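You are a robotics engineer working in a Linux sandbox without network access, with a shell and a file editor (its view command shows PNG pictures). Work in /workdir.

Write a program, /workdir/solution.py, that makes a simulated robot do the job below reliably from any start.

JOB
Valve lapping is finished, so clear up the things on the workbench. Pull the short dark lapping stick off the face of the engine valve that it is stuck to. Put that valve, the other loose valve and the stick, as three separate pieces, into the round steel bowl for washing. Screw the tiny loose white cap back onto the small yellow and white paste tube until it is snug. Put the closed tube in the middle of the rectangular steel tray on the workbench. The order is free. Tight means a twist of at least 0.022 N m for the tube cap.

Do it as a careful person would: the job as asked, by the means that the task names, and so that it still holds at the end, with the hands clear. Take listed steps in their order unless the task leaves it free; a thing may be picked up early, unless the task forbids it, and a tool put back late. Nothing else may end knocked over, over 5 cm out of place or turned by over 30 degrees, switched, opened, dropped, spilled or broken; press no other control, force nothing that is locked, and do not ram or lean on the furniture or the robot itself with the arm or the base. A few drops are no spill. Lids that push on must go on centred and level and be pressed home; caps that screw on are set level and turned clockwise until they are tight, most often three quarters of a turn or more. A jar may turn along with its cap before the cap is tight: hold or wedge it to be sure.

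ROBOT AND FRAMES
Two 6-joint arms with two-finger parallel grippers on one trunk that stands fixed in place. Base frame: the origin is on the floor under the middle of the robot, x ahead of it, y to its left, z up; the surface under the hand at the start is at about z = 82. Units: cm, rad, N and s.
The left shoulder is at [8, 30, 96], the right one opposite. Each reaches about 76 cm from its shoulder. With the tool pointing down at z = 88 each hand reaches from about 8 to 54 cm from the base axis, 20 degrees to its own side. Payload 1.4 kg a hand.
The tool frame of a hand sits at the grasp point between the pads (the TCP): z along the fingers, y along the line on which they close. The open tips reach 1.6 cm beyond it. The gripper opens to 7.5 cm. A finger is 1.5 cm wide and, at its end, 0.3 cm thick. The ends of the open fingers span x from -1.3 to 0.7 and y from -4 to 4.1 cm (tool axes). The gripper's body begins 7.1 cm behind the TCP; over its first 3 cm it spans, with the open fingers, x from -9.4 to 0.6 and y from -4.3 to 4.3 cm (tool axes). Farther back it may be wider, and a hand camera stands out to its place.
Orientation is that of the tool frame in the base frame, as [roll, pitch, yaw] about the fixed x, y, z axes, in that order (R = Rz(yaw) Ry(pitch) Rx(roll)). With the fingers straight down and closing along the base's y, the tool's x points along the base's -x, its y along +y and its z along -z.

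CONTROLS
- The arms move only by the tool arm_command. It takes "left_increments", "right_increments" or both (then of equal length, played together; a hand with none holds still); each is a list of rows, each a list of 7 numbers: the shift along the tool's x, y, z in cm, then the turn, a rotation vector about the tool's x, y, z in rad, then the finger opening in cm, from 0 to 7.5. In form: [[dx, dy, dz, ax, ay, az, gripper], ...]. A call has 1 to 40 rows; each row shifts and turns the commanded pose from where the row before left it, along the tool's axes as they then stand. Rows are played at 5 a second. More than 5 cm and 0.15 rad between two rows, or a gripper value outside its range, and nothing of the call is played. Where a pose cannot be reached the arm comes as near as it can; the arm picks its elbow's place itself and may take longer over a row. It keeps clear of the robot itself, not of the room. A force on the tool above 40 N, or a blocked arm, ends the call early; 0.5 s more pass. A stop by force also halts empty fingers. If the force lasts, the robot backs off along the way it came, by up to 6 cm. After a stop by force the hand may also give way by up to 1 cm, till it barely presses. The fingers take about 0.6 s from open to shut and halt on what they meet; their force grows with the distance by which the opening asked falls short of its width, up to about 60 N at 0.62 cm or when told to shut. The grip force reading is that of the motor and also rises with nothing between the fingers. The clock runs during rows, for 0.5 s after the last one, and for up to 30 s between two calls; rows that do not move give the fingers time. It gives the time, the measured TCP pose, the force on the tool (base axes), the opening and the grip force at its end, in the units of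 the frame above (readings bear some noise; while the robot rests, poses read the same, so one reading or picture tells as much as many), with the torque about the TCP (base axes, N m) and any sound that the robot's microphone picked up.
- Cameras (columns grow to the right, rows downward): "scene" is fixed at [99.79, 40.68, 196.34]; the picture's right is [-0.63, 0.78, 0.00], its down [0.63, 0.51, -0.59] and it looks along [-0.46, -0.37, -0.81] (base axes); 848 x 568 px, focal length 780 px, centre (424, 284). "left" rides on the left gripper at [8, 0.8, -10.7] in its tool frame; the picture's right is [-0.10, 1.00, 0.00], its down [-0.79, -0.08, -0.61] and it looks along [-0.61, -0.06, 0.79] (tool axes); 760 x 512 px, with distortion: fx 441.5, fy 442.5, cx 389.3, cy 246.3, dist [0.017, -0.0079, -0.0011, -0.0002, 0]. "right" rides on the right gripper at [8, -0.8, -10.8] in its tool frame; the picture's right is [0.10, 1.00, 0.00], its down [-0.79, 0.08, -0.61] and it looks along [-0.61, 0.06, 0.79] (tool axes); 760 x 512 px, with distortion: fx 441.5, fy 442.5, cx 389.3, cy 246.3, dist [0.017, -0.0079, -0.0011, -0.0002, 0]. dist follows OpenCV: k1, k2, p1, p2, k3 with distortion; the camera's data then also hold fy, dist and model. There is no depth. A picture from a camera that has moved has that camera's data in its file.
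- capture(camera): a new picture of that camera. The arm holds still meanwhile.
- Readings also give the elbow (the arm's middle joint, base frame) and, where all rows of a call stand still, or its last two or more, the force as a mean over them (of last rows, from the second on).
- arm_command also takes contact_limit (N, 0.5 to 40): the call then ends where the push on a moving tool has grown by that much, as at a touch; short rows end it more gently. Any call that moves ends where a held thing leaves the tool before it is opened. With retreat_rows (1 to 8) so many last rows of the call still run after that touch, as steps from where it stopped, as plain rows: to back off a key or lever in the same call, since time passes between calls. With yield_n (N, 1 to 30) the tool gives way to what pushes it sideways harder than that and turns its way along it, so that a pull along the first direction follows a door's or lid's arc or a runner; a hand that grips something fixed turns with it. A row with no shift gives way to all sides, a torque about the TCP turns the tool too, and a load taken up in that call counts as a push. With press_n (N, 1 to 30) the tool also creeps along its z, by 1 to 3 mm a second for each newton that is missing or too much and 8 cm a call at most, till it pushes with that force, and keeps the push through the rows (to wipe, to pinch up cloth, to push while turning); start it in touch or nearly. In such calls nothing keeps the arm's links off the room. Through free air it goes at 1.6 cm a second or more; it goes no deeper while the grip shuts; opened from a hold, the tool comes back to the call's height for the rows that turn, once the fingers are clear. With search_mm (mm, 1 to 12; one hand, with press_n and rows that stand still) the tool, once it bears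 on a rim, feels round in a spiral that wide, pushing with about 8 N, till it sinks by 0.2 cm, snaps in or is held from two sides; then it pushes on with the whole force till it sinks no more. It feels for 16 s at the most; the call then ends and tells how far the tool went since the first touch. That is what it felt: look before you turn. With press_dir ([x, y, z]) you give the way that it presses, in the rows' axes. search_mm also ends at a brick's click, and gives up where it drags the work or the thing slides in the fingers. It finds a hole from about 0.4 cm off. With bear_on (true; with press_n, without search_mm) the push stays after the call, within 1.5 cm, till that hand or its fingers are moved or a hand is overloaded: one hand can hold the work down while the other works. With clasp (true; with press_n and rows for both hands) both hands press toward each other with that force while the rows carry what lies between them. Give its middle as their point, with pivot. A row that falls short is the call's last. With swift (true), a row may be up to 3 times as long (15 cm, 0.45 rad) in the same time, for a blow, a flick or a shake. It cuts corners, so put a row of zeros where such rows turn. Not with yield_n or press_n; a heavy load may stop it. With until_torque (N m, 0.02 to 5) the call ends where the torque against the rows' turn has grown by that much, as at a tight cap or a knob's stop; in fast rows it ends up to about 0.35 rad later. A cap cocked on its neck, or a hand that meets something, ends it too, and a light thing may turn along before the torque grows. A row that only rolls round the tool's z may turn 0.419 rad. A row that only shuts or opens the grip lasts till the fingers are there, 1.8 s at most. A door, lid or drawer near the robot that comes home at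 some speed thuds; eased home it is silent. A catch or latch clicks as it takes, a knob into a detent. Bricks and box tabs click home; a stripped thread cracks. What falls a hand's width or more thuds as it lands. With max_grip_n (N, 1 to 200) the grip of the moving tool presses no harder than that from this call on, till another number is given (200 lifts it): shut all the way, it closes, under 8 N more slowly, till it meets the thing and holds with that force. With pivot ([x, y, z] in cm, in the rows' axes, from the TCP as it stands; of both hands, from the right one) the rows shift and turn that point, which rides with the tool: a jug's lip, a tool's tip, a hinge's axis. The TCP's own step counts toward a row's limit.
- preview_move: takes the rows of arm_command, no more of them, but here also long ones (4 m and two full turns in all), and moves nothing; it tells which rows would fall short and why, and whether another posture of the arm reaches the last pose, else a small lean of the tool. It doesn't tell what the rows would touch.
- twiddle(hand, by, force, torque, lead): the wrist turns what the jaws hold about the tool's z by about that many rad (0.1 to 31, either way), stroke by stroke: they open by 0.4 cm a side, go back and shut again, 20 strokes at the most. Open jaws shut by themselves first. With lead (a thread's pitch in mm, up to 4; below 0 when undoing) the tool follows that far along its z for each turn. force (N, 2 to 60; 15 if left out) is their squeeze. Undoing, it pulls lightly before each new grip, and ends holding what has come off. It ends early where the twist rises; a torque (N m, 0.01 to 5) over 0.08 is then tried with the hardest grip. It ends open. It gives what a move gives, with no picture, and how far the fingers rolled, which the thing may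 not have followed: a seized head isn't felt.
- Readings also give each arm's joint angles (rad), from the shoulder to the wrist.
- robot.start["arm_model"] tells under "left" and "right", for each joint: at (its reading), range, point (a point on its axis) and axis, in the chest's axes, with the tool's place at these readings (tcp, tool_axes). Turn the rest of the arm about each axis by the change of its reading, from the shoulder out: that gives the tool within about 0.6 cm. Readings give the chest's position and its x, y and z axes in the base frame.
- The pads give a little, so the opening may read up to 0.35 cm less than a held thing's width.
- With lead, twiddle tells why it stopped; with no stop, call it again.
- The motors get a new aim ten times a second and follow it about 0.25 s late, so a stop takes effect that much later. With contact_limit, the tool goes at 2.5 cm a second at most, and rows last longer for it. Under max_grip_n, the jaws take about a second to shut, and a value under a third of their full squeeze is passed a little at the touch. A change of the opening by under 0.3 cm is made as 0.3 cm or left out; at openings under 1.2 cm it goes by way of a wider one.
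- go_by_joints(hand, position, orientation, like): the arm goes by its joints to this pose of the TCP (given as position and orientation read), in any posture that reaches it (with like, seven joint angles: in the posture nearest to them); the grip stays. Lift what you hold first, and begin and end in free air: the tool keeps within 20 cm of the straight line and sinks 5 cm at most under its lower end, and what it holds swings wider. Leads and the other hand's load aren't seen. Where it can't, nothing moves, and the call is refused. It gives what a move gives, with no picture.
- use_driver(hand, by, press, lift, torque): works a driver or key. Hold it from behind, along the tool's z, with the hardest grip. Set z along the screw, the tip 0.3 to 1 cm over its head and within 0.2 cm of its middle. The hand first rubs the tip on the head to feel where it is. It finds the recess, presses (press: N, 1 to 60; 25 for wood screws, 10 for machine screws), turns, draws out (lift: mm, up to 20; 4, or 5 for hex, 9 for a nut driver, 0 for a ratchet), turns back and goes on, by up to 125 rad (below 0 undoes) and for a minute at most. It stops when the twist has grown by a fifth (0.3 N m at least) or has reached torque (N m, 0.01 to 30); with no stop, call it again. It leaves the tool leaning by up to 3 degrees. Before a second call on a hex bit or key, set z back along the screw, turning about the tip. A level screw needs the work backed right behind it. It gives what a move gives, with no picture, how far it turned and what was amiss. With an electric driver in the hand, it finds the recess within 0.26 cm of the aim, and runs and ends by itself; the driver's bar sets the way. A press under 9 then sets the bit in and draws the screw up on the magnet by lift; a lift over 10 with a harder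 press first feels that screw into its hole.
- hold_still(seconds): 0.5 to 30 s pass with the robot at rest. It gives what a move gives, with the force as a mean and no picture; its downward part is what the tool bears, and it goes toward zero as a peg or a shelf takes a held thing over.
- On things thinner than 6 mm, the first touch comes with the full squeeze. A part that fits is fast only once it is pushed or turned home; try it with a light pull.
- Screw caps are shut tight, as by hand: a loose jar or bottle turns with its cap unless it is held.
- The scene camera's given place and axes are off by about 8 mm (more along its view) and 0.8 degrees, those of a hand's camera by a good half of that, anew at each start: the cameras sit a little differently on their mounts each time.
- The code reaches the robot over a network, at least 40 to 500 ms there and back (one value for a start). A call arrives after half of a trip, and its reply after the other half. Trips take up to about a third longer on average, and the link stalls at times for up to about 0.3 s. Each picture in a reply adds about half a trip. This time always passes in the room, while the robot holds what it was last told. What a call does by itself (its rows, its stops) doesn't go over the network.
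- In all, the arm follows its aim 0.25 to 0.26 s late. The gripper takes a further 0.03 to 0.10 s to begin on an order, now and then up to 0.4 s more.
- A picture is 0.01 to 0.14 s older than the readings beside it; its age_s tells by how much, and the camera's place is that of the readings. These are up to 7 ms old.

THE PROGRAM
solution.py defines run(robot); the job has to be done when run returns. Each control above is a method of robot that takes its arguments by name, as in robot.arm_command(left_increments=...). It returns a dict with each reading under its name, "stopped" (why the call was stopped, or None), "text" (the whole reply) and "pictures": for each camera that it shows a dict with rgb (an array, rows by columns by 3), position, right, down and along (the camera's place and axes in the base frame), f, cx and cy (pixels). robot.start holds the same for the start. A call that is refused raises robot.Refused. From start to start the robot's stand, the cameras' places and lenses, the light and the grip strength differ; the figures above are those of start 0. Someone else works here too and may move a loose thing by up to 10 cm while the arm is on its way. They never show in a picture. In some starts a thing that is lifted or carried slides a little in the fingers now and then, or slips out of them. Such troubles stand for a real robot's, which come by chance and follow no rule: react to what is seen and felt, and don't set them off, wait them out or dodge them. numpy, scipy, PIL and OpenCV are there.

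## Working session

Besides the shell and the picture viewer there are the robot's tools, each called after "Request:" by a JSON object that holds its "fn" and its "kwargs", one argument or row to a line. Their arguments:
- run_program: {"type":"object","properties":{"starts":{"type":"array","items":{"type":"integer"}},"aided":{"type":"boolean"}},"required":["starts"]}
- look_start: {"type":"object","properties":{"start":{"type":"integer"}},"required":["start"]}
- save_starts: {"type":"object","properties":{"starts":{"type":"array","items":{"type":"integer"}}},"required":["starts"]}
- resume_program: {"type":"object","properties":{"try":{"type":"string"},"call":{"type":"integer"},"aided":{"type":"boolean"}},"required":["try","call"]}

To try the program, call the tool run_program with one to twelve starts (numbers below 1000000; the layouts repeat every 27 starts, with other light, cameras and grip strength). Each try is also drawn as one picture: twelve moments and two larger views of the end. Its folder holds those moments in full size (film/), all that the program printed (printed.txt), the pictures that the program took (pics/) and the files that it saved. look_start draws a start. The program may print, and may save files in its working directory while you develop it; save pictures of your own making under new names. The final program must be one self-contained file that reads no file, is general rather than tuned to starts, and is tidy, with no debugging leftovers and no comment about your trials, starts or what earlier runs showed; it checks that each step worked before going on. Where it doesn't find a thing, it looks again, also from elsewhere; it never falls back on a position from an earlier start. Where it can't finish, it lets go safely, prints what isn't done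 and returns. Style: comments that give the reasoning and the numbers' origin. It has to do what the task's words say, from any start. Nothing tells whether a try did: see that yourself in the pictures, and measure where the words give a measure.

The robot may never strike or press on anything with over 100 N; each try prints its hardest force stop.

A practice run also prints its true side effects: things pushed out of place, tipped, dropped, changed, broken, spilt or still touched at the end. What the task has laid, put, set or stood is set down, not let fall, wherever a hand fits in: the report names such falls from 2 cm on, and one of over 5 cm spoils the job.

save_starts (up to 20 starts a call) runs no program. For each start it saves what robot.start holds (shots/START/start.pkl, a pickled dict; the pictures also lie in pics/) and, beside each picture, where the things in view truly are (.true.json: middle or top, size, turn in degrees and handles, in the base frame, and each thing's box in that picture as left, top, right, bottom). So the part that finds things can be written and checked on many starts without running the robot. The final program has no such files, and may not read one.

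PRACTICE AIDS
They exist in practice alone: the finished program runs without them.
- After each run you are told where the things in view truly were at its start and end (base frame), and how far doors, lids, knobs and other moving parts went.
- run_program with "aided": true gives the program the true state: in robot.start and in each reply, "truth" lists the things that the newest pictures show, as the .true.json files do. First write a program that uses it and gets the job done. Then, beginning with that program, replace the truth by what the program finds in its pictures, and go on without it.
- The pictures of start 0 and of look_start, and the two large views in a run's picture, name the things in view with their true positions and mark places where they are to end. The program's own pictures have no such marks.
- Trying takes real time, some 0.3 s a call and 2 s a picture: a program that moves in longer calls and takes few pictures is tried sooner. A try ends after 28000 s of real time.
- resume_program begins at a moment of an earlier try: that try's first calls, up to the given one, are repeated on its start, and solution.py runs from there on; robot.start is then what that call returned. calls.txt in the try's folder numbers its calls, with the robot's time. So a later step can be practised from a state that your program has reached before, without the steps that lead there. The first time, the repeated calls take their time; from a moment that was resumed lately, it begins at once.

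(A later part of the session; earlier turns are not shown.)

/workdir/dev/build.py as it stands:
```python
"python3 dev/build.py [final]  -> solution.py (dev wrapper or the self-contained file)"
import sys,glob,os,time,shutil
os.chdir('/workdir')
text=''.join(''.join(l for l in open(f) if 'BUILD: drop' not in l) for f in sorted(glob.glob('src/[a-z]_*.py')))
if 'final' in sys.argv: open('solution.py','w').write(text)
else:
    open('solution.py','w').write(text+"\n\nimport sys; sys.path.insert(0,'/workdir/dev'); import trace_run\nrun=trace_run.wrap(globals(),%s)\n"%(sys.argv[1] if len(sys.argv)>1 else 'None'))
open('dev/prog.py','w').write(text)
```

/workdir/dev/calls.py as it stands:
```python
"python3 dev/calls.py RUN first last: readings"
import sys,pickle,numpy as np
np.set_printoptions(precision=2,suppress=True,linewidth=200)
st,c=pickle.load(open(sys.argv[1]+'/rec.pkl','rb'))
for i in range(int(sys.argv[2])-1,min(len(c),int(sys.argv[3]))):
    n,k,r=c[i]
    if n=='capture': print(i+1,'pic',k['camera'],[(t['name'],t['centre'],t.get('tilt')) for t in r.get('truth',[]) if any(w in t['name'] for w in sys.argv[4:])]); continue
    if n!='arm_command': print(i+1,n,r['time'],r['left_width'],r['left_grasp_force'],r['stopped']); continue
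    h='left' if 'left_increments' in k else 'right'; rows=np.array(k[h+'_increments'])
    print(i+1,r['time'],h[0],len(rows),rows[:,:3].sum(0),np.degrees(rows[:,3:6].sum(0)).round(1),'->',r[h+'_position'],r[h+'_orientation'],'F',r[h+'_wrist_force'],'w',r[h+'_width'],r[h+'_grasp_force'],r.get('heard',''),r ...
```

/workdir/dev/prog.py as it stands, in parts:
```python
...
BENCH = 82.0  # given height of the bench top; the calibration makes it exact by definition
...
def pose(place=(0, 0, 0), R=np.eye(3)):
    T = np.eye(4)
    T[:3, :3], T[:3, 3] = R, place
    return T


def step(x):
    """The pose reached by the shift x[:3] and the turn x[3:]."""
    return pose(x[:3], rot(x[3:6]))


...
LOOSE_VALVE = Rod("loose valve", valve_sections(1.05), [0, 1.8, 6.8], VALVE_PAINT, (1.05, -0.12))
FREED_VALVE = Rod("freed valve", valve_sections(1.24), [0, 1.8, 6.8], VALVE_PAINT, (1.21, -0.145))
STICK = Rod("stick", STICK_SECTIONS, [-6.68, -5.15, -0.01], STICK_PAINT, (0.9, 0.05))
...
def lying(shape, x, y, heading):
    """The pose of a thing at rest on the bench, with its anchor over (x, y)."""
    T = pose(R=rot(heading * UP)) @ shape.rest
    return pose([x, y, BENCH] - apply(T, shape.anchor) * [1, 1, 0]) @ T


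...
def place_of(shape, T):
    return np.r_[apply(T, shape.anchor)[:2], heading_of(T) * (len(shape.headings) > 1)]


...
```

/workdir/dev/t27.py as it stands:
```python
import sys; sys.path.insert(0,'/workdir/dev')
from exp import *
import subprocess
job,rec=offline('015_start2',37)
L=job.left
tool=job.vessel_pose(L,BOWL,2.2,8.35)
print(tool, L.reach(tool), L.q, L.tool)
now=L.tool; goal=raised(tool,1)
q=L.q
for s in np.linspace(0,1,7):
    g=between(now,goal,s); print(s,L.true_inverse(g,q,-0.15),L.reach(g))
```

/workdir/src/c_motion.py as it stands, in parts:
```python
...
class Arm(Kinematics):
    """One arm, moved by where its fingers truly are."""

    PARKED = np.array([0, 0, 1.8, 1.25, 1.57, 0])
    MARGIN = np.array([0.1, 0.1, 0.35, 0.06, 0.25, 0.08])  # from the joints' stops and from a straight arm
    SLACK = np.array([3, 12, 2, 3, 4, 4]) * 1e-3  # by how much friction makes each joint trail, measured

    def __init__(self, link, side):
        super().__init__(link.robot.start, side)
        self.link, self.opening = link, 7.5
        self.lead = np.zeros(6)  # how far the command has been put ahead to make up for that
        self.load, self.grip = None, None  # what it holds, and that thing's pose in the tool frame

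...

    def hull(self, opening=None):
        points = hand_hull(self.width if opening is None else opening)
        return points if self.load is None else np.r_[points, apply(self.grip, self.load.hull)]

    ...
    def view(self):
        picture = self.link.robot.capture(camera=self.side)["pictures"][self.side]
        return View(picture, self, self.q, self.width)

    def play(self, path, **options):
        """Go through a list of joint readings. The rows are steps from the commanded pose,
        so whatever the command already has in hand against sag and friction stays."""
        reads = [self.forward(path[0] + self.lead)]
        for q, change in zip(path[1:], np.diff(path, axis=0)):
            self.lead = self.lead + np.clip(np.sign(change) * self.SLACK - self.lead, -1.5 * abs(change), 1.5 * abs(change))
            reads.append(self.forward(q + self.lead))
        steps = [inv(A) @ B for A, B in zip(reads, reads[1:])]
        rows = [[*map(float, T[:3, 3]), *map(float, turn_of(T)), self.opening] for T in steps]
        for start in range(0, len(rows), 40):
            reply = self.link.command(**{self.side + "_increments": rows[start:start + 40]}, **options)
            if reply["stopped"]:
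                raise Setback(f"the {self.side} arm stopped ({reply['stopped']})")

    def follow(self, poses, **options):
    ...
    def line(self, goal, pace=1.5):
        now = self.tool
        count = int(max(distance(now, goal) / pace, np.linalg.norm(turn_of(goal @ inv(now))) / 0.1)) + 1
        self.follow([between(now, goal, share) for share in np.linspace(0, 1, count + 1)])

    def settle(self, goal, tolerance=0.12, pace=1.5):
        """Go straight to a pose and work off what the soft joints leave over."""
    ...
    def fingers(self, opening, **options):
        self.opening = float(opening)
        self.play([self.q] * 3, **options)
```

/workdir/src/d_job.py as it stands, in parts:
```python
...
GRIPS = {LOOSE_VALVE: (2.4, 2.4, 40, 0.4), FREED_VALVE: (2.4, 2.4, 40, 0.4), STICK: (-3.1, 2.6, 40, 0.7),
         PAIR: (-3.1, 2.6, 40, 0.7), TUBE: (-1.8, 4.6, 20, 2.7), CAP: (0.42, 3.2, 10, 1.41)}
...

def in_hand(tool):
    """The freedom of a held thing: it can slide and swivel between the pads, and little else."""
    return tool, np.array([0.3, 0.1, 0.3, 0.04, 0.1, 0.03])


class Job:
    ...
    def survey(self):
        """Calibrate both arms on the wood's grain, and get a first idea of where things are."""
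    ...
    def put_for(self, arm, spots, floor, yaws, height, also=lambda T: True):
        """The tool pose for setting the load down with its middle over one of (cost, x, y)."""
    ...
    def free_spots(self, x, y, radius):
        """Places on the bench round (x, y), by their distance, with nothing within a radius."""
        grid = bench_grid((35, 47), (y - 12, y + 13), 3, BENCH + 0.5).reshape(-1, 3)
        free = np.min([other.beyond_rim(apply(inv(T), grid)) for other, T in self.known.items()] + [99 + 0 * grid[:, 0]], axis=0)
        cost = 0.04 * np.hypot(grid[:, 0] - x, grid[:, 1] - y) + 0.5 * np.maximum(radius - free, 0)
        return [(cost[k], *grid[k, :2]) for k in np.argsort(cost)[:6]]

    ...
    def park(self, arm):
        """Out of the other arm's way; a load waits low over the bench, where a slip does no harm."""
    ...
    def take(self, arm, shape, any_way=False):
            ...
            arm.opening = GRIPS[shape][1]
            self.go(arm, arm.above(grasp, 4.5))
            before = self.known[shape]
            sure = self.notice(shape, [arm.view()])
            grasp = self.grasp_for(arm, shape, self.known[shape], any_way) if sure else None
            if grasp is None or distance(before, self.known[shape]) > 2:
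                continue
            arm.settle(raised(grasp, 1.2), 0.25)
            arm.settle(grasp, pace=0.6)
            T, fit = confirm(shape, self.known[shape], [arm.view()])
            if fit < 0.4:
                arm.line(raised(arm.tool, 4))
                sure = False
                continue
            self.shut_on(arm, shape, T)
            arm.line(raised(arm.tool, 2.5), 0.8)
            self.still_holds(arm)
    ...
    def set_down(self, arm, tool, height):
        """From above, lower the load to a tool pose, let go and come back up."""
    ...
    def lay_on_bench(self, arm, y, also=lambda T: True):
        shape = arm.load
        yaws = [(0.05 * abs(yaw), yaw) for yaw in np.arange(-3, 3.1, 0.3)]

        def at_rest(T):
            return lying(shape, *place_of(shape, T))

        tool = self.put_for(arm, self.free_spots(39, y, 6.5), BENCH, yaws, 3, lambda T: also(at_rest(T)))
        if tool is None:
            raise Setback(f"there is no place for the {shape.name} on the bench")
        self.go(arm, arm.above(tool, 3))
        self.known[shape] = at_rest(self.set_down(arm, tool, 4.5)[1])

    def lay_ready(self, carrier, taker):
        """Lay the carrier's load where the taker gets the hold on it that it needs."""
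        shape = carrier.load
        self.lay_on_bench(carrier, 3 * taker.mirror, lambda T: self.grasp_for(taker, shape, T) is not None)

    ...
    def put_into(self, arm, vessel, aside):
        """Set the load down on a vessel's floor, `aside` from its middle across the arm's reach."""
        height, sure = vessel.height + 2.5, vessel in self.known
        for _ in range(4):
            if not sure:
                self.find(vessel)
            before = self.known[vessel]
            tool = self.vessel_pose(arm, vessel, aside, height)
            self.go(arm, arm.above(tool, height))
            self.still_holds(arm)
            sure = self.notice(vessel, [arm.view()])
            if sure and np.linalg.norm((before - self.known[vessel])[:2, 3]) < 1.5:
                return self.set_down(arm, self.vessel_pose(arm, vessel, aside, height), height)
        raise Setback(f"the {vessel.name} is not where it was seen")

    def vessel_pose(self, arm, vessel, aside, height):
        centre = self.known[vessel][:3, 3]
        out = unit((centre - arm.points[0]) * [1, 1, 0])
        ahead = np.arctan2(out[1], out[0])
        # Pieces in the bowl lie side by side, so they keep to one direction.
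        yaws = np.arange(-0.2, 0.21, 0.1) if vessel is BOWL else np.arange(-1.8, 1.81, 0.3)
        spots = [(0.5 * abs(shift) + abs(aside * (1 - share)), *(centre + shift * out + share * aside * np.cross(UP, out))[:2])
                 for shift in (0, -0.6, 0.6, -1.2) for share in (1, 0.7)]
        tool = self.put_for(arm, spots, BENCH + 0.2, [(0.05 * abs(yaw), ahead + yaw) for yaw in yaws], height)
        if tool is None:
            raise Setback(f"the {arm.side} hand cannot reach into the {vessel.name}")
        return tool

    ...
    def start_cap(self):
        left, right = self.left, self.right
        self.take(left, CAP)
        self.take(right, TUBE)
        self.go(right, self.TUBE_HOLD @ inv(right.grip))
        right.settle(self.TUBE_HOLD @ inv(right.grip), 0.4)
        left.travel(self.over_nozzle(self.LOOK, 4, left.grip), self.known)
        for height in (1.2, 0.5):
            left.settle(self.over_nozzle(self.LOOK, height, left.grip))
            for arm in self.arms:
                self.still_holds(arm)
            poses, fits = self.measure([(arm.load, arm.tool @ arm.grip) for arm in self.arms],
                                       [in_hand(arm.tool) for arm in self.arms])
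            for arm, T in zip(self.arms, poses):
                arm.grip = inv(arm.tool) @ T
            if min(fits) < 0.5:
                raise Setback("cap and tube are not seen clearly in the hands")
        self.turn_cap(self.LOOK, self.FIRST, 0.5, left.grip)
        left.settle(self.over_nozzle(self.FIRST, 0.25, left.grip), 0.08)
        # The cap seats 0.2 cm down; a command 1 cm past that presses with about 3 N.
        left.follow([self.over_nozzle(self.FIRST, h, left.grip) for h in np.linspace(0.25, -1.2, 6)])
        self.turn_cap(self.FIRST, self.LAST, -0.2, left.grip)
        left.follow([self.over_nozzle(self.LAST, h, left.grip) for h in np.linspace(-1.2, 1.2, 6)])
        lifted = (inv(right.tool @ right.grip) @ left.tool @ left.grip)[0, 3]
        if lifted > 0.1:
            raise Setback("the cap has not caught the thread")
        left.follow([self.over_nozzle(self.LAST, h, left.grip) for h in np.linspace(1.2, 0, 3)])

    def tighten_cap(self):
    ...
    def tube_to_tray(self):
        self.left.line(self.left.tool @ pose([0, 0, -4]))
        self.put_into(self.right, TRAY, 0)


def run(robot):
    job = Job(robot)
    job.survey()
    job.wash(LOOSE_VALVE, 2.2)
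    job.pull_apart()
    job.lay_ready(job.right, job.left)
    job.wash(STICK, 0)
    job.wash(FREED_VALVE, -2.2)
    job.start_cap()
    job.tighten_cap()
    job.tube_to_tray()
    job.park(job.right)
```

```bash
cd /workdir; python3 - <<'E'
import re
p='src/c_motion.py'; s=open(p).read()
s=s.replace("MARGIN = np.array([0.1, 0.1, 0.35, 0.06, 0.25, 0.08])","MARGIN = np.array([0.1, 0.1, 0.6, 0.06, 0.25, 0.08])")
s=s.replace('''            if reply["stopped"]:
                raise Setback''','''            if reply["stopped"]:
                self.lead = np.zeros(6)  # a stop puts the command back to where the arm is
                raise Setback''')
s=s.replace('''    def hull(self, opening=None):''','''    def back_off(self, length):
        """Draw the hand back along its fingers."""
        self.line(self.tool @ pose([0, 0, -length]), 1.0)

    def hull(self, opening=None):''')
open(p,'w').write(s)
p='src/d_job.py'; s=open(p).read()
s=s.replace("BENCH + 0.2, [(0.05","BENCH + 0.5, [(0.05")
s=s.replace('''def in_hand(tool):''','''def at_rest(shape, T):
    """The pose that a thing comes to on the bench when it is let go at T."""
    return lying(shape, *place_of(shape, T))


def in_hand(tool):''')
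s=s.replace('''        def at_rest(T):
            return lying(shape, *place_of(shape, T))

        tool = self.put_for(arm, self.free_spots(39, y, 6.5), BENCH, yaws, 3, lambda T: also(at_rest(T)))''','''        tool = self.put_for(arm, self.free_spots(39, y, 6.5), BENCH, yaws, 3, lambda T: also(at_rest(shape, T)))''')
s=s.replace("at_rest(self.set_down(arm, tool, 4.5)[1])","at_rest(*self.set_down(arm, tool, 4.5))")
s=s.replace("arm.settle(grasp, pace=0.6)","arm.settle(grasp, 0.17, 0.6)")
s=s.replace('''                return self.set_down(arm, self.vessel_pose(arm, vessel, aside, height), height)
''','''                shape, T = self.set_down(arm, self.vessel_pose(arm, vessel, aside, height), height)
                arm.view()
                return
''')
s=s.replace("np.linspace(-1.2, 1.2, 6)","np.linspace(-1.2, 0.8, 6)").replace("np.linspace(1.2, 0, 3)","np.linspace(0.8, 0, 3)")
s=s[:s.index("def run(robot):")].rstrip()+'''

    # ------------------------------------------------------------ setbacks

    def recover(self):
        """Note what has left the fingers, and get the hands free for the next try."""
        for arm in self.arms:
            if arm.load is not None and arm.width < 0.45 * GRIPS[arm.load][3]:
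                self.known[arm.load] = at_rest(arm.load, arm.tool @ arm.grip)
                arm.load = None

    def attempt(self, step, *arguments):
        for _ in range(3):
            try:
                step(*arguments)
                return True
            except Setback as setback:
                print(f"Setback: {setback}.")
                self.recover()
        raise RuntimeError("gave up")


def run(robot):
    job = Job(robot)
    job.survey()
    job.attempt(job.wash, LOOSE_VALVE, 2.2)
    job.attempt(job.pull_apart)
    job.lay_ready(job.right, job.left)
    job.attempt(job.wash, STICK, 0)
    job.attempt(job.wash, FREED_VALVE, -2.2)
    job.start_cap()
    job.tighten_cap()
    job.tube_to_tray()
    job.park(job.right)
'''
open(p,'w').write(s)
E
python3 dev/build.py; python3 dev/t27.py
```

```text
[[-0.88  0.02  0.48 63.36]
 [ 0.02  1.   -0.01 31.15]
 [-0.48  0.   -0.88 85.11]
 [ 0.    0.    0.    1.  ]] [-0.02  1.05  0.8   0.77  1.51 -0.05] [ 0.04  1.03  0.48  1.05  1.64 -0.11] [[-0.85  0.05  0.53 63.32]
 [ 0.12  0.99  0.1  30.29]
 [-0.52  0.15 -0.84 94.43]
 [ 0.    0.    0.    1.  ]]
0.0 [ 0.03  1.03  0.48  1.05  1.65 -0.11] None
0.16666666666666666 [ 0.02  1.01  0.56  0.99  1.62 -0.1 ] None
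0.3333333333333333 [ 0.01  1.01  0.62  0.94  1.6  -0.09] None
0.5 [ 0.    1.01  0.67  0.9   1.58 -0.08] [ 0.    1.01  0.67  0.9   1.58 -0.08]
0.6666666666666666 [-0.    1.02  0.71  0.87  1.56 -0.07] [-0.    1.02  0.71  0.87  1.56 -0.07]
0.8333333333333333 [-0.01  1.03  0.74  0.84  1.53 -0.06] [-0.01  1.03  0.74  0.84  1.53 -0.06]
1.0 [-0.02  1.05  0.76  0.81  1.51 -0.05] [-0.02  1.05  0.76  0.81  1.51 -0.05]
```

Request:
{"fn": "run_program", "kwargs": {
  "starts": [2,5,3,6],
  "aided": true
}}

```text
start 2: the program ran to its end; ended at 394 s after 232 calls; force stops 0; side effects: none; picture: runs/019_start2/film.png
truly, at the start (base frame, cm): intake valve middle [51.9, 15.4, 83.5], turned -90.0 degrees; steel wash bowl middle [63.0, 28.0, 85.0], turned -90.0 degrees; exhaust valve middle [47.9, 25.2, 82.6], turned 148.0 degrees; lapping stick middle [45.9, 18.2, 82.9], turned -90.0 degrees; valve paste tube middle [45.0, -6.1, 82.9], turned 90.0 degrees; small steel tray middle [61.0, -12.0, 84.0], turned -90.0 degrees; wire brush middle [42.4, -38.6, 82.8], turned -90.0 degrees; tube cap middle [45.0, 10.0, 82.4], turned -90.0 degrees; paint brush middle [65.0, -38.0, 82.7], turned -70.0 degrees
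truly, at the end (base frame, cm): intake valve middle [61.4, 26.3, 83.1], turned -92.0 degrees; steel wash bowl middle [62.1, 27.7, 85.0], turned -93.0 degrees; exhaust valve middle [61.9, 30.1, 83.1], turned -125.0 degrees; lapping stick middle [62.1, 27.7, 83.1], turned -80.0 degrees; valve paste tube middle [61.4, -12.1, 83.1], turned 113.0 degrees; small steel tray middle [60.9, -12.0, 84.0], turned -90.0 degrees; wire brush middle [42.4, -38.6, 82.8], turned -90.0 degrees; left workbench drawer middle [49.7, 36.7, 67.0], slid to 0.0 (shut 0.0, open 32.0); right workbench drawer middle [49.7, -21.8, 67.0], slid to 0.0 (shut 0.0, open 32.0); tube cap middle [62.0, -15.0, 83.2], turned -160.0 degrees; paint brush middle [65.0, -38.0, 82.7], turned -70.0 degrees
truly, parts that move: left workbench drawer slides from 0 (shut) to 320 (open) mm: 0 at the start, 0 to 0 on the way, 0 at the end; right workbench drawer slides from 0 (shut) to 320 (open) mm: 0 at the start, 0 to 0 on the way, 0 at the end

start 5: the program ran to its end; ended at 415 s after 239 calls; force stops 0; side effects: none; picture: runs/019_start5/film.png
truly, at the start (base frame, cm): intake valve middle [46.9, 5.4, 83.5], turned -90.0 degrees; steel wash bowl middle [58.0, 18.0, 85.0], turned -90.0 degrees; exhaust valve middle [42.9, 15.2, 82.6], turned 148.0 degrees; lapping stick middle [40.9, 8.2, 82.9], turned -90.0 degrees; valve paste tube middle [40.0, -16.1, 82.9], turned 90.0 degrees; small steel tray middle [56.0, -22.0, 84.0], turned -90.0 degrees; wire brush middle [37.4, -48.6, 82.8], turned -90.0 degrees; paint brush middle [60.0, -48.0, 82.7], turned -70.0 degrees; tube cap middle [40.0, 0.0, 82.4], turned -90.0 degrees; cotton rag middle [62.8, 57.6, 82.1], its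 own corners [[52.0, 68.3, 82.2], [52.1, 46.7, 82.2], [73.9, 46.8, 82.1], [73.5, 68.8, 82.2]], 98% lying open
truly, at the end (base frame, cm): intake valve middle [57.8, 16.3, 83.1], turned -104.0 degrees; steel wash bowl middle [58.0, 18.0, 85.0], turned -90.0 degrees; exhaust valve middle [58.4, 20.5, 83.0], turned -174.0 degrees; lapping stick middle [58.3, 18.9, 83.1], turned -104.0 degrees; valve paste tube middle [55.7, -22.3, 83.1], turned -84.0 degrees; small steel tray middle [56.0, -22.0, 84.0], turned -90.0 degrees; wire brush middle [37.4, -48.6, 82.8], turned -90.0 degrees; tube cap middle [56.0, -19.4, 83.2], turned -3.0 degrees; right workbench drawer middle [44.7, -31.8, 67.0], slid to 0.0 (shut 0.0, open 32.0); paint brush middle [60.0, -48.0, 82.7], turned -70.0 degrees
truly, parts that move: left workbench drawer slides from 0 (shut) to 320 (open) mm: 0 at the start, 0 to 0 on the way, 0 at the end; right workbench drawer slides from 0 (shut) to 320 (open) mm: 0 at the start, 0 to 0 on the way, 0 at the end

start 3: the program ran to its end; ended at 295 s after 152 calls; force stops 0; side effects: crate paste tube is still touched; crate paste tube/cap is still touched; crate paste tube does not stay where it was left; picture: runs/019_start3/film.png
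truly, at the start (base frame, cm): intake valve middle [46.9, 10.4, 83.5], turned -90.0 degrees; steel wash bowl middle [58.0, 23.0, 85.0], turned -90.0 degrees; exhaust valve middle [42.9, 20.2, 82.6], turned 148.0 degrees; lapping stick middle [40.9, 13.2, 82.9], turned -90.0 degrees; valve paste tube middle [40.0, -11.1, 82.9], turned 90.0 degrees; small steel tray middle [56.0, -17.0, 84.0], turned -90.0 degrees; wire brush middle [37.4, -43.6, 82.8], turned -90.0 degrees; paint brush middle [60.0, -43.0, 82.7], turned -70.0 degrees; tube cap middle [40.0, 5.0, 82.4], turned -90.0 degrees; cotton rag middle [62.8, 62.6, 82.1], its own corners [[52.0, 73.3, 82.2], [52.1, 51.7, 82.2], [73.9, 51.8, 82.1], [73.5, 73.8, 82.2]], 98% lying open
truly, at the end (base frame, cm): intake valve middle [57.4, 21.3, 83.1], turned -98.0 degrees; steel wash bowl middle [58.0, 23.0, 85.0], turned -90.0 degrees; exhaust valve middle [58.0, 25.2, 83.0], turned -110.0 degrees; lapping stick middle [58.1, 23.4, 83.2], turned -96.0 degrees; valve paste tube middle [34.3, 1.9, 91.8], turned -62.0 degrees; small steel tray middle [56.0, -17.0, 84.0], turned -90.0 degrees; tube cap middle [33.1, 2.9, 96.5], turned 172.0 degrees; right workbench drawer middle [44.7, -26.8, 67.0], slid to 0.0 (shut 0.0, open 32.0); cylinder head middle [78.4, 4.5, 86.5], turned 180.0 degrees
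truly, parts that move: left workbench drawer slides from 0 (shut) to 320 (open) mm: 0 at the start, 0 to 0 on the way, 0 at the end; right workbench drawer slides from 0 (shut) to 320 (open) mm: 0 at the start, 0 to 0 on the way, 0 at the end
<run_path>.Setback: the cap has not caught the thread

start 6: the program ran to its end; ended at 277 s after 135 calls; force stops 0; side effects: crate paste tube is still touched; crate paste tube/cap is still touched; picture: runs/019_start6/film.png
truly, at the start (base frame, cm): intake valve middle [51.9, 5.4, 83.5], turned -90.0 degrees; steel wash bowl middle [63.0, 18.0, 85.0], turned -90.0 degrees; exhaust valve middle [47.9, 15.2, 82.6], turned 148.0 degrees; lapping stick middle [45.9, 8.2, 82.9], turned -90.0 degrees; valve paste tube middle [45.0, -16.1, 82.9], turned 90.0 degrees; small steel tray middle [61.0, -22.0, 84.0], turned -90.0 degrees; wire brush middle [42.4, -48.6, 82.8], turned -90.0 degrees; tube cap middle [45.0, 0.0, 82.4], turned -90.0 degrees; paint brush middle [65.0, -48.0, 82.7], turned -70.0 degrees; cotton rag middle [67.8, 57.6, 82.1], its own corners [[57.0, 68.3, 82.2], [57.1, 46.7, 82.2], [78.9, 46.8, 82.1], [78.5, 68.8, 82.2]], 98% lying open
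truly, at the end (base frame, cm): intake valve middle [62.7, 15.5, 83.1], turned -108.0 degrees; steel wash bowl middle [63.0, 18.0, 85.0], turned -90.0 degrees; exhaust valve middle [63.3, 20.3, 83.1], turned -118.0 degrees; lapping stick middle [63.2, 17.9, 83.2], turned -90.0 degrees; valve paste tube middle [34.2, 2.2, 92.5], turned -60.0 degrees; small steel tray middle [61.0, -22.0, 84.0], turned -90.0 degrees; tube cap middle [33.4, 3.5, 97.0], turned -23.0 degrees
truly, parts that move: left workbench drawer slides from 0 (shut) to 320 (open) mm: 0 at the start, 0 to 0 on the way, 0 at the end; right workbench drawer slides from 0 (shut) to 320 (open) mm: 0 at the start, 0 to 0 on the way, 0 at the end
<run_path>.Setback: cap and tube are not seen clearly in the hands
```

```bash
cd /workdir; sed -n '11,200p' runs/019_start2/log.txt | cut -c1-230
```

```text
 26    57s attempt loose valve 2.20
 26    57s wash loose valve 2.20
 26    57s take left loose valve
 28    92s    search loose valve [47.17 26.6   1.55] 0.89 [0]
 30    94s    settle left [47.15 25.13 85.11] miss [-0.08  0.05 -0.14] [-0.   0.   0.3] q [ 0.09  0.61  1.53  0.94  1.19 -1.51] [2]
 32    96s    settle left [47.15 25.13 83.91] miss [ 0.01  0.04 -0.04] [ 0.1 -0.   0. ] q [ 0.09  0.63  1.54  0.91  1.19 -1.51] [2]
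 34    98s    fingers left w 0.39 [1]
 35   100s put_into left bowl 2.20
 37   105s    search bowl [62.25 28.98  0.  ] 0.89 [0]
 37   105s set_down left T[62.81 30.79 84.7 ] x[-0.9   0.2  -0.39] 8.35
 38   108s    settle left [62.81 30.79 85.7 ] miss [-0.09 -0.    0.27] [ 0.  -0.3  0. ] q [ 0.07  1.11  0.65  0.91  1.77 -0.16] [1]
 39   109s    settle left [62.81 30.79 84.7 ] miss [0.08 0.02 0.  ] [-0.1 -0.   0. ] q [ 0.07  1.13  0.66  0.89  1.77 -0.16] [1]
 40   110s    fingers left w 1.59 [1]
 43   113s attempt 
 43   113s pull_apart 
 43   113s take left stick with its valve
 45   116s    search stick with its valve [52.15 15.47 -0.43] 0.78 [0]
 46   118s    settle left [45.13 18.71 85.11] miss [-0.07  0.   -0.06] [-0.4  0.1  0.1] q [ 0.27  0.47  1.77  0.53  1.47 -0.16] [1]
 48   120s    settle left [45.13 18.71 83.91] miss [0.14 0.03 0.01] [-0.1 -0.2  0.2] q [ 0.27  0.49  1.78  0.49  1.48 -0.16] [2]
 50   122s    fingers left w 0.69 [1]
 53   128s    settle left [35.84  0.76 87.12] miss [ 0.02  0.03 -0.03] [ 0.   0.1 -0.1] q [ 0.49  0.34  2.23 -0.21  0.96  0.81] [1]
 58   135s    settle right [42.2  -2.56 88.59] miss [ 0.1   0.1  -0.08] [ 0.1 -0.2 -0. ] q [0.35 0.66 1.6  0.49 0.78 0.55] [4]
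 60   135s    measure stick with its valve in left [-2.79  0.06  1.71] x[-0.97  0.01  0.26] fit 0.76 [2]
 62   137s    settle right [42.16 -0.55 86.96] miss [0.02 0.03 0.05] [ 0.  -0.1  0.2] q [0.39 0.7  1.6  0.41 0.78 0.59] [2]
 64   137s    measure stick with its valve in left [-2.76  0.06  1.69] x[-0.97  0.01  0.26] fit 0.77 [2]
 68   141s    settle right [42.1  -0.58 86.96] miss [-0.05  0.05  0.02] [ 0.  -0.   0.1] q [0.39 0.7  1.6  0.42 0.79 0.59] [4]
 69   143s    ! heard pop
 69   143s    fingers right w 0.37 [1]
 71   146s lay_ready right left
 71   146s lay_on_bench right 3
 73   154s set_down right T[37.93  6.05 83.93] x[-0.81  0.55  0.2 ] 4.50
 74   155s    settle right [37.93  6.05 84.93] miss [-0.07 -0.05 -0.14] [-0.3 -0.1 -0.2] q [0.68 1.06 0.81 1.33 1.39 1.31] [1]
 76   157s    settle right [37.93  6.05 83.93] miss [-0.08 -0.01  0.1 ] [-0.   0.3 -0. ] q [0.68 1.07 0.82 1.31 1.38 1.31] [2]
 77   159s    fingers right w 1.59 [1]
 79   161s attempt stick 0
 79   161s wash stick 0
 79   161s take left stick
 79   161s put_into left bowl 0
 82   169s    search bowl [62.19 28.83  0.  ] 0.89 [0]
 82   169s set_down left T[62.29 28.95 84.61] x[-0.91 -0.16 -0.39] 8.35
 83   172s    settle left [62.29 28.95 85.61] miss [-0.22  0.05 -0.1 ] [-0.3  0.3  0.3] q [-0.02  1.11  0.65  0.95  1.44  0.14] [1]
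 86   175s    settle left [62.29 28.95 84.61] miss [ 0.12 -0.03  0.08] [ 0.  -0.7 -0.1] q [-0.02  1.1   0.69  0.89  1.44  0.13] [3]
 87   177s    fingers left w 1.86 [1]
 90   180s attempt freed valve -2.20
 90   180s wash freed valve -2.20
 90   180s take left freed valve
 92   184s    search freed valve [39.81  4.72 -0.59] 0.63 [0]
 94   187s    settle left [37.93  5.98 85.11] miss [ 0.08 -0.11  0.02] [ 0.1 -0.1 -0.2] q [0.65 0.45 1.8  0.52 1.55 0.04] [2]
 96   189s    settle left [37.93  5.98 83.91] miss [ 0.   -0.11 -0.05] [ 0.   0.1 -0.2] q [0.65 0.47 1.82 0.48 1.54 0.04] [2]
 98   191s    fingers left w 0.37 [1]
 99   192s put_into left bowl -2.20
101   196s    search bowl [62.28 28.81  0.  ] 0.77 [0]
101   196s set_down left T[60.58 26.88 84.63] x[-0.92  0.02 -0.39] 8.35
102   199s    settle left [60.58 26.88 85.63] miss [ 0.05 -0.03  0.24] [-0.1 -0.3  0.1] q [ 0.01  1.02  0.81  0.89  1.38 -0.02] [1]
108   204s    settle left [60.58 26.88 84.63] miss [-0.13 -0.1   0.05] [-0.1  0.4 -0.2] q [ 0.01  1.03  0.83  0.87  1.38 -0.03] [6]
109   206s    ! left hand out of reach, approached as far as the arm can row 1 (row 1: the arm can't take that pose from this posture; short by 0.0 cm and 0.07 rad)
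109   206s    fingers left w 1.56 [1]
112   209s start_cap 
112   209s take left cap
114   212s    search cap [44.24 10.45  0.  ] 0.85 [0]
115   214s    settle left [44.24 10.45 84.98] miss [0.05 0.1  0.01] [-0.   0.3 -0.3] q [ 0.47  0.91  1.04  1.18  1.52 -0.02] [1]
116   215s    settle left [44.24 10.45 83.78] miss [-0.04  0.03  0.09] [-0.   0.1  0.2] q [ 0.47  0.91  1.08  1.13  1.53 -0.01] [1]
118   218s    fingers left w 1.40 [1]
119   220s take right tube
122   227s    search tube [44.66 -4.59 -1.74] 0.72 [0]
123   228s    settle right [44.27 -6.96 84.98] miss [ 0.12  0.08 -0.01] [ 0.  -0.1  0.1] q [ 0.61  0.92  1.02  1.2   1.59 -0.77] [1]
124   230s    settle right [44.27 -6.96 83.78] miss [-0.    0.01  0.09] [ 0.1 -0.2  0.1] q [ 0.61  0.92  1.06  1.16  1.59 -0.77] [1]
126   232s    fingers right w 2.62 [1]
129   242s    settle right [34.75  1.73 94.14] miss [ 0.05 -0.02 -0.11] [-0.1  0.1 -0.1] q [0.42 0.77 1.51 1.08 0.42 1.35] [1]
136   251s    settle left [33.52  3.89 98.24] miss [0.03 0.06 0.09] [-0.  -0.1 -0. ] q [ 0.73  0.27  1.5   1.01  1.42 -0.22] [6]
138   251s    measure cap in left [0.05 0.04 1.83] x[ 0.01 -0.   -1.  ] fit 0.89 | tube in right [1.61 0.13 0.93] x[ 1.    0.   -0.04] fit 0.77 | cap on tube [1.53 0.04 0.01] tilt 0.3 [2]
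146   258s    settle left [33.77  3.66 97.36] miss [0.09 0.14 0.44] [-0.2 -0.6  0.3] q [ 0.73  0.28  1.51  0.98  1.43 -0.22] [8]
148   258s    measure cap in left [-0.    0.    1.82] x[ 0.01  0.01 -1.  ] fit 0.83 | tube in right [1.69 0.14 0.81] x[ 1.    0.   -0.04] fit 0.77 | cap on tube [ 0.9  -0.15  0.05] tilt 0.4 [2]
149   261s    turn_cap -175>-125 F [0.39 0.18 0.93] Tz 0.037 [1]
158   268s    settle left [33.85  3.56 97.18] miss [ 0.15 -0.1   0.04] [-0.3 -0.4 -0.1] q [0.63 0.28 1.57 0.94 1.37 0.54] [9]
160   274s    turn_cap -125>-260 F [ 0.58  4.54 -1.49] Tz -0.049 [1]
162   277s tighten_cap 
163   278s    fingers left w 2.81 [1]
165   280s    settle left [33.68  3.83 98.46] miss [ 0.06  0.07 -0.01] [0.2 0.1 0.1] q [ 0.85  0.1   1.75  0.92  1.47 -1.6 ] [2]
166   283s    turn_cap -260>-175 F [ 0.74 -0.65 -0.35] Tz 0.078 [1]
168   283s    measure tube in right [1.66 0.25 0.99] x[ 1.    0.02 -0.03] fit 0.79 | cap in left [0.14 0.04 3.42] x[-0.    0.01 -1.  ] fit 0.87 | cap on tube [-0.26 -0.01 -0.03] tilt 0.7 [2]
169   286s    turn_cap -175>-125 F [-4.26 -1.98  2.59] Tz 0.063 [1]
170   287s    settle left [33.97  3.61 96.96] miss [-0.05  0.01 -0.02] [ 0.4  0.1 -0.1] q [0.62 0.29 1.56 0.95 1.37 0.54] [1]
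171   289s    fingers left w 1.40 [1]
172   294s    turn_cap -125>-260 F [0.46 3.61 0.72] Tz -0.051 [1]
173   295s    fingers left w 2.81 [1]
175   297s    settle left [33.82  4.09 98.38] miss [ 0.1  -0.09  0.2 ] [-0.3 -0.2  0.1] q [ 0.83  0.09  1.75  0.92  1.44 -1.62] [2]
176   300s    turn_cap -260>-175 F [ 7.08 -1.64  1.38] Tz 0.078 [1]
178   300s    measure tube in right [1.73 0.24 1.02] x[ 1.    0.03 -0.01] fit 0.79 | cap in left [ 0.01 -0.05  3.23] x[ 0.01 -0.01 -1.  ] fit 0.87 | cap on tube [-0.34 -0.01 -0.04] tilt 1.1 [2]
179   303s    turn_cap -175>-125 F [-4.36 -3.22 -0.68] Tz 0.072 [1]
180   304s    settle left [34.04  3.67 96.92] miss [0.02 0.06 0.02] [ 0.  -0.1  0. ] q [0.61 0.27 1.59 0.92 1.34 0.53] [1]
181   307s    fingers left w 1.40 [1]
182   311s    turn_cap -125>-260 F [ 0.33  5.24 -0.93] Tz -0.067 [1]
183   312s    fingers left w 2.81 [1]
185   314s    settle left [33.78  4.16 98.17] miss [-0.03 -0.02  0.15] [-0.3  0.1 -0. ] q [ 0.82  0.07  1.8   0.87  1.42 -1.62] [2]
186   317s    turn_cap -260>-175 F [-0.26 -0.72 -0.28] Tz 0.061 [1]
188   317s    measure tube in right [1.69 0.27 1.1 ] x[1.   0.03 0.01] fit 0.80 | cap in left [0.21 0.02 3.39] x[ 0.01 -0.02 -1.  ] fit 0.83 | cap on tube [-0.41 -0.01 -0.03] tilt 1.2 [2]
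189   320s    turn_cap -175>-125 F [-2.97 -2.5  -1.17] Tz 0.040 [1]
196   326s    settle left [34.03  3.71 96.65] miss [ 0.   -0.05  0.05] [ 0.   0.  -0.2] q [0.61 0.25 1.63 0.88 1.33 0.53] [7]
197   329s    fingers left w 1.40 [1]
198   334s    turn_cap -125>-260 F [0.09 6.66 0.58] Tz -0.096 [1]
199   335s    fingers left w 2.81 [1]
200   336s    settle left [33.76  4.24 98.01] miss [-0.03  0.14 -0.23] [ 0.1 -0.  -0.1] q [ 0.82  0.04  1.85  0.82  1.42 -1.62] [1]
201   339s    turn_cap -260>-175 F [ 5.52 -1.82  0.98] Tz 0.090 [1]
203   339s    measure tube in right [1.67 0.3  1.12] x[1.   0.03 0.01] fit 0.81 | cap in left [-0.17 -0.09  3.1 ] x[ 0.02  0.   -1.  ] fit 0.80 | cap on tube [-0.49 -0.01 -0.04] tilt 0.4 [2]
204   342s    turn_cap -175>-125 F [-2.38 -1.36  0.28] Tz 0.036 [1]
211   348s    settle left [34.06  3.71 96.53] miss [-0.03  0.05 -0.03] [-0.1 -0.1 -0.1] q [0.6  0.24 1.65 0.85 1.32 0.53] [7]
212   350s    fingers left w 1.40 [1]
213   354s    turn_cap -125>-260 F [1.23 4.59 0.84] Tz -0.173 [1]
214   356s    fingers left w 2.81 [1]
216   357s    settle left [33.8   4.25 97.89] miss [-0.01 -0.08  0.09] [-0.4 -0.1 -0.2] q [ 0.81  0.04  1.85  0.81  1.41 -1.63] [2]
217   360s    turn_cap -260>-175 F [0. 0. 0.] Tz 0.084 [1]
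219   360s    measure tube in right [1.66 0.3  1.18] x[1.   0.03 0.05] fit 0.80 | cap in left [0.25 0.03 3.22] x[ 0.01 -0.02 -1.  ] fit 0.84 | cap on tube [-0.49 -0.01 -0.03] tilt 1.4 [2]
219   360s tube_to_tray 
220   362s put_into right tray 0
224   378s    search tray [ 60.82 -11.67   1.57] 0.81 [0]
224   378s set_down right T[ 61.01 -13.13  84.83] x[ 0.25 -0.97  0.  ] 6.40
225   382s    settle right [ 61.01 -13.13  85.83] miss [ 0.06  0.01 -0.06] [ 0.2 -0.1  0.1] q [ 0.38  1.12  0.65  1.07  1.63 -1.42] [1]
227   384s    settle right [ 61.01 -13.13  84.83] miss [ 0.06 -0.11 -0.11] [-0.2  0.1 -0.3] q [ 0.38  1.13  0.68  1.04  1.64 -1.41] [2]
228   385s    fingers right w 3.80 [1]
```

View /workdir/runs/019_start2/film.png

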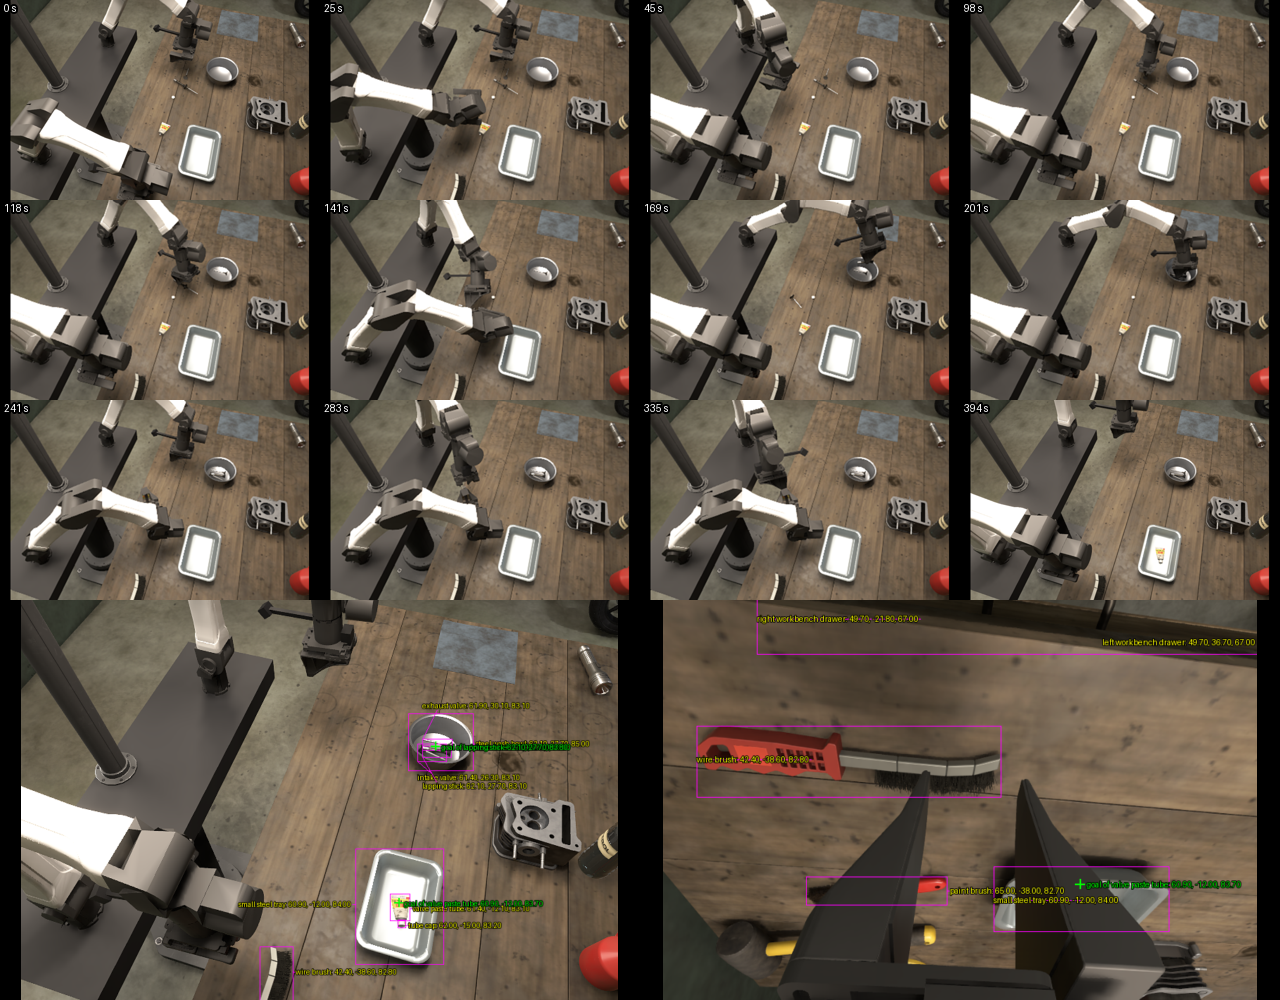

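```bash
cd /workdir; python3 dev/calls.py runs/019_start2 99 113 bowl valve | cut -c1-260; python3 dev/calls.py runs/019_start2 36 44 bowl | grep pic;  python3 dev/calls.py runs/019_start2 80 92 bowl | grep pic; for s in 3 6; do echo; grep -A40 start_cap runs/019_start$s/log.txt | grep -v '^  \+[~^A-Za-z]' | cut -c1-230; done
```

```text
99 192.0 l 4 [-1.65 -0.13 -3.15] [ 0.1 -1.6  0. ] -> [38.04, 5.05, 86.16] [-3.098, 0.368, 2.538] F [-0.9, 0.3, -3.9] w 0.37 52.1  
100 196.3 l 17 [-16.22  29.12  -2.  ] [ -7.  -12.3 -27.5] -> [61.42, 26.3, 93.44] [-2.96, 0.548, 3.101] F [-1.8, -1.1, 0.0] w 0.37 52.0  
101 pic left [('intake valve', [61.4, 25.9, 91.9], 91), ('steel wash bowl', [62.9, 28.0, 85.0], 0), ('exhaust valve', [62.5, 30.2, 83.0], 83), ('valve paste tube', [45.0, -6.1, 82.9], 87)]
102 198.8 l 6 [3.55 1.2  6.61] [-0.3  6.7 -1.3] -> [61.58, 26.26, 86.11] [-2.958, 0.435, 3.105] F [-4.0, 0.2, 0.4] w 0.37 52.0  
103 200.1 l 3 [0.57 0.29 1.18] [-0.1  0.2  0.2] -> [62.07, 26.3, 85.1] [-2.962, 0.452, 3.103] F [3.1, 0.1, 2.5] w 0.37 52.1  
104 200.8 l 1 [ 0.73 -0.07 -0.04] [ 0.3  1.6 -0.3] -> [61.7, 26.29, 85.01] [-2.962, 0.434, 3.103] F [-11.5, 0.1, 0.1] w 0.37 51.3  
105 201.7 l 1 [-0.03 -0.03 -0.12] [ 0.3 -0.2 -0. ] -> [61.71, 26.32, 85.06] [-2.96, 0.434, 3.103] F [5.7, -0.6, 2.7] w 0.37 51.7  
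106 202.5 l 1 [ 0.01 -0.1  -0.12] [ 0.  -0.2  0.1] -> [61.7, 26.24, 85.12] [-2.962, 0.443, 3.101] F [12.3, 0.4, 3.4] w 0.37 52.3  
107 203.3 l 1 [0.6  0.17 0.47] [ 0.2  1.4 -0.5] -> [61.38, 26.36, 85.01] [-2.953, 0.429, 3.107] F [5.4, -1.3, 2.3] w 0.37 52.2  
108 204.1 l 1 [-0.07 -0.15  0.26] [-0.6  0.1  0.5] -> [61.4, 26.19, 84.91] [-2.958, 0.422, 3.1] F [-7.8, 0.5, 1.1] w 0.37 52.0  
109 205.9 l 2 [0. 0. 0.] [0. 0. 0.] -> [61.66, 26.24, 85.11] [-2.955, 0.433, 3.104] F [-0.2, 0.0, -0.1] w 1.56 0.1  
110 207.1 l 2 [-0.64 -0.27 -1.51] [-0.2 -0.2  0.1] -> [60.97, 26.3, 84.76] [-2.957, 0.452, 3.103] F [-0.7, -1.1, 0.7] w 1.56 0.0  
111 208.9 l 6 [-5.03 -1.44 -7.89] [ 0.1 -6.4  1. ] -> [61.11, 26.22, 93.68] [-2.962, 0.539, 3.102] F [11.4, 0.6, 0.8] w 1.56 0.0  
112 pic left [('intake valve', [61.4, 26.3, 83.1], 82), ('steel wash bowl', [62.1, 27.7, 85.0], 0), ('exhaust valve', [61.9, 30.1, 83.1], 83), ('valve paste tube', [45.0, -6.1, 82.9], 87)]
113 212.2 l 12 [ 13.   -20.     5.01] [-0.3 33.3 20.4] -> [45.21, 9.36, 88.14] [-3.095, 0.031, 2.663] F [-5.5, 4.3, -1.1] w 3.17 0.1  
37 pic left [('steel wash bowl', [63.0, 28.0, 85.0], 0)]
43 pic left [('steel wash bowl', [63.0, 28.0, 85.0], 0)]
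82 pic left [('steel wash bowl', [63.0, 28.0, 85.0], 0)]
90 pic left [('steel wash bowl', [62.9, 28.0, 85.0], 0)]
92 pic left [('steel wash bowl', [62.9, 28.0, 85.0], 0)]

109   219s start_cap 
109   219s take left cap
111   223s    search cap [40.22  5.06  0.  ] 0.81 [0]
114   227s    settle left [40.22  5.06 84.98] miss [-0.1   0.12 -0.09] [ 0.4  0.4 -0.2] q [0.62 0.88 1.1  1.2  1.55 0.03] [3]
116   229s    settle left [40.22  5.06 83.78] miss [-0.06  0.    0.05] [ 0.  -0.1 -0.3] q [0.63 0.88 1.13 1.15 1.55 0.03] [2]
118   232s    fingers left w 1.41 [1]
119   234s take right tube
122   242s    search tube [ 40.43 -10.04  -1.75] 0.68 [0]
124   245s    settle right [ 40.   -12.4   84.98] miss [-0.07 -0.08 -0.21] [-0.2  0.3  0.1] q [ 0.57  0.64  1.51  1.01  1.56 -0.9 ] [2]
125   246s    settle right [ 40.   -12.4   83.78] miss [ 0.03 -0.01  0.04] [ 0.2 -0.2 -0. ] q [ 0.57  0.65  1.54  0.97  1.56 -0.9 ] [1]
127   249s    fingers right w 2.70 [1]
130   260s    settle right [34.74  1.74 94.01] miss [ 0.07  0.06 -0.11] [ 0.1 -0.3 -0.1] q [0.44 0.78 1.51 1.08 0.39 1.25] [1]
133   268s    settle left [33.56  3.96 98.2 ] miss [-0.02 -0.09 -0.05] [ 0.1  0.  -0.1] q [ 0.73  0.28  1.5   1.06  1.45 -0.18] [2]
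135   268s    measure cap in left [ 0.04 -0.07  1.71] x[-0.02 -0.02 -1.  ] fit 0.77 | tube in right [ 2.06 -0.26  0.63] x[ 0.99 -0.07 -0.07] fit 0.64 | cap on tube [ 1.19 -0.14 -0.18] tilt 3.1 [2]
137   272s    settle left [33.58  3.46 97.54] miss [-0.04 -0.01  0.05] [-0.2  0.2  0. ] q [ 0.75  0.27  1.54  1.    1.5  -0.13] [2]
139   272s    measure cap in left [-0.02 -0.06  1.76] x[ 0.  0. -1.] fit 0.83 | tube in right [ 2.01 -0.19  0.6 ] x[ 1.   -0.06 -0.06] fit 0.58 | cap on tube [0.58 0.07 0.07] tilt 1.7 [2]
140   275s    turn_cap -175>-125 F [-3.79 -2.88 -0.57] Tz 0.077 [1]
149   286s    settle left [33.54  3.33 97.46] miss [0.06 0.06 0.16] [-0.1 -0.3 -0.2] q [0.66 0.25 1.58 0.99 1.49 0.67] [9]
151   293s    turn_cap -125>-260 F [ 0.73  2.48 -0.47] Tz -0.013 [1]
152   294s   SETBACK in start_cap the cap has not caught the thread
Traceback (most recent call last):
<run_path>.Setback: the cap has not caught the thread


106   222s start_cap 
106   222s take left cap
108   228s    search cap [45.25 -0.06  0.  ] 0.86 [0]
111   232s    settle left [45.25 -0.06 84.98] miss [-0.14  0.12  0.07] [ 0.3 -0.  -0. ] q [ 0.75  1.04  0.79  1.33  1.59 -1.4 ] [3]
113   234s    settle left [45.25 -0.06 83.78] miss [ 0.07 -0.06  0.08] [-0.2 -0.1 -0.1] q [ 0.75  1.05  0.81  1.29  1.59 -1.4 ] [2]
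115   237s    fingers left w 1.42 [1]
116   239s take right tube
119   250s    search tube [ 45.42 -15.14  -1.75] 0.81 [0]
123   255s    settle right [ 45.   -17.5   84.98] miss [-0.   -0.    0.08] [ 0.2  0.2 -0.1] q [ 0.4   0.72  1.38  1.06  1.56 -1.  ] [4]
125   257s    settle right [ 45.   -17.5   83.78] miss [-0.01 -0.03  0.01] [-0.1 -0.   0.1] q [ 0.41  0.73  1.41  1.01  1.57 -1.  ] [2]
127   260s    fingers right w 2.67 [1]
130   270s    settle right [34.71  1.79 94.1 ] miss [-0.09 -0.07 -0.13] [-0.4  0.5 -0.1] q [0.44 0.75 1.54 1.06 0.39 1.33] [1]
133   276s    settle left [33.51  3.75 98.32] miss [ 0.05  0.05 -0.06] [0.2 0.1 0.1] q [ 0.74  0.28  1.49  1.06  1.47 -0.2 ] [2]
135   276s    measure cap in left [-0.14  0.04  2.11] x[ 0.04 -0.03 -1.  ] fit 0.40 | tube in right [1.92 0.21 0.8 ] x[ 1.    0.02 -0.05] fit 0.79 | cap on tube [0.85 0.09 0.34] tilt 3.0 [2]
135   276s   SETBACK in start_cap cap and tube are not seen clearly in the hands
Traceback (most recent call last):
<run_path>.Setback: cap and tube are not seen clearly in the hands
```

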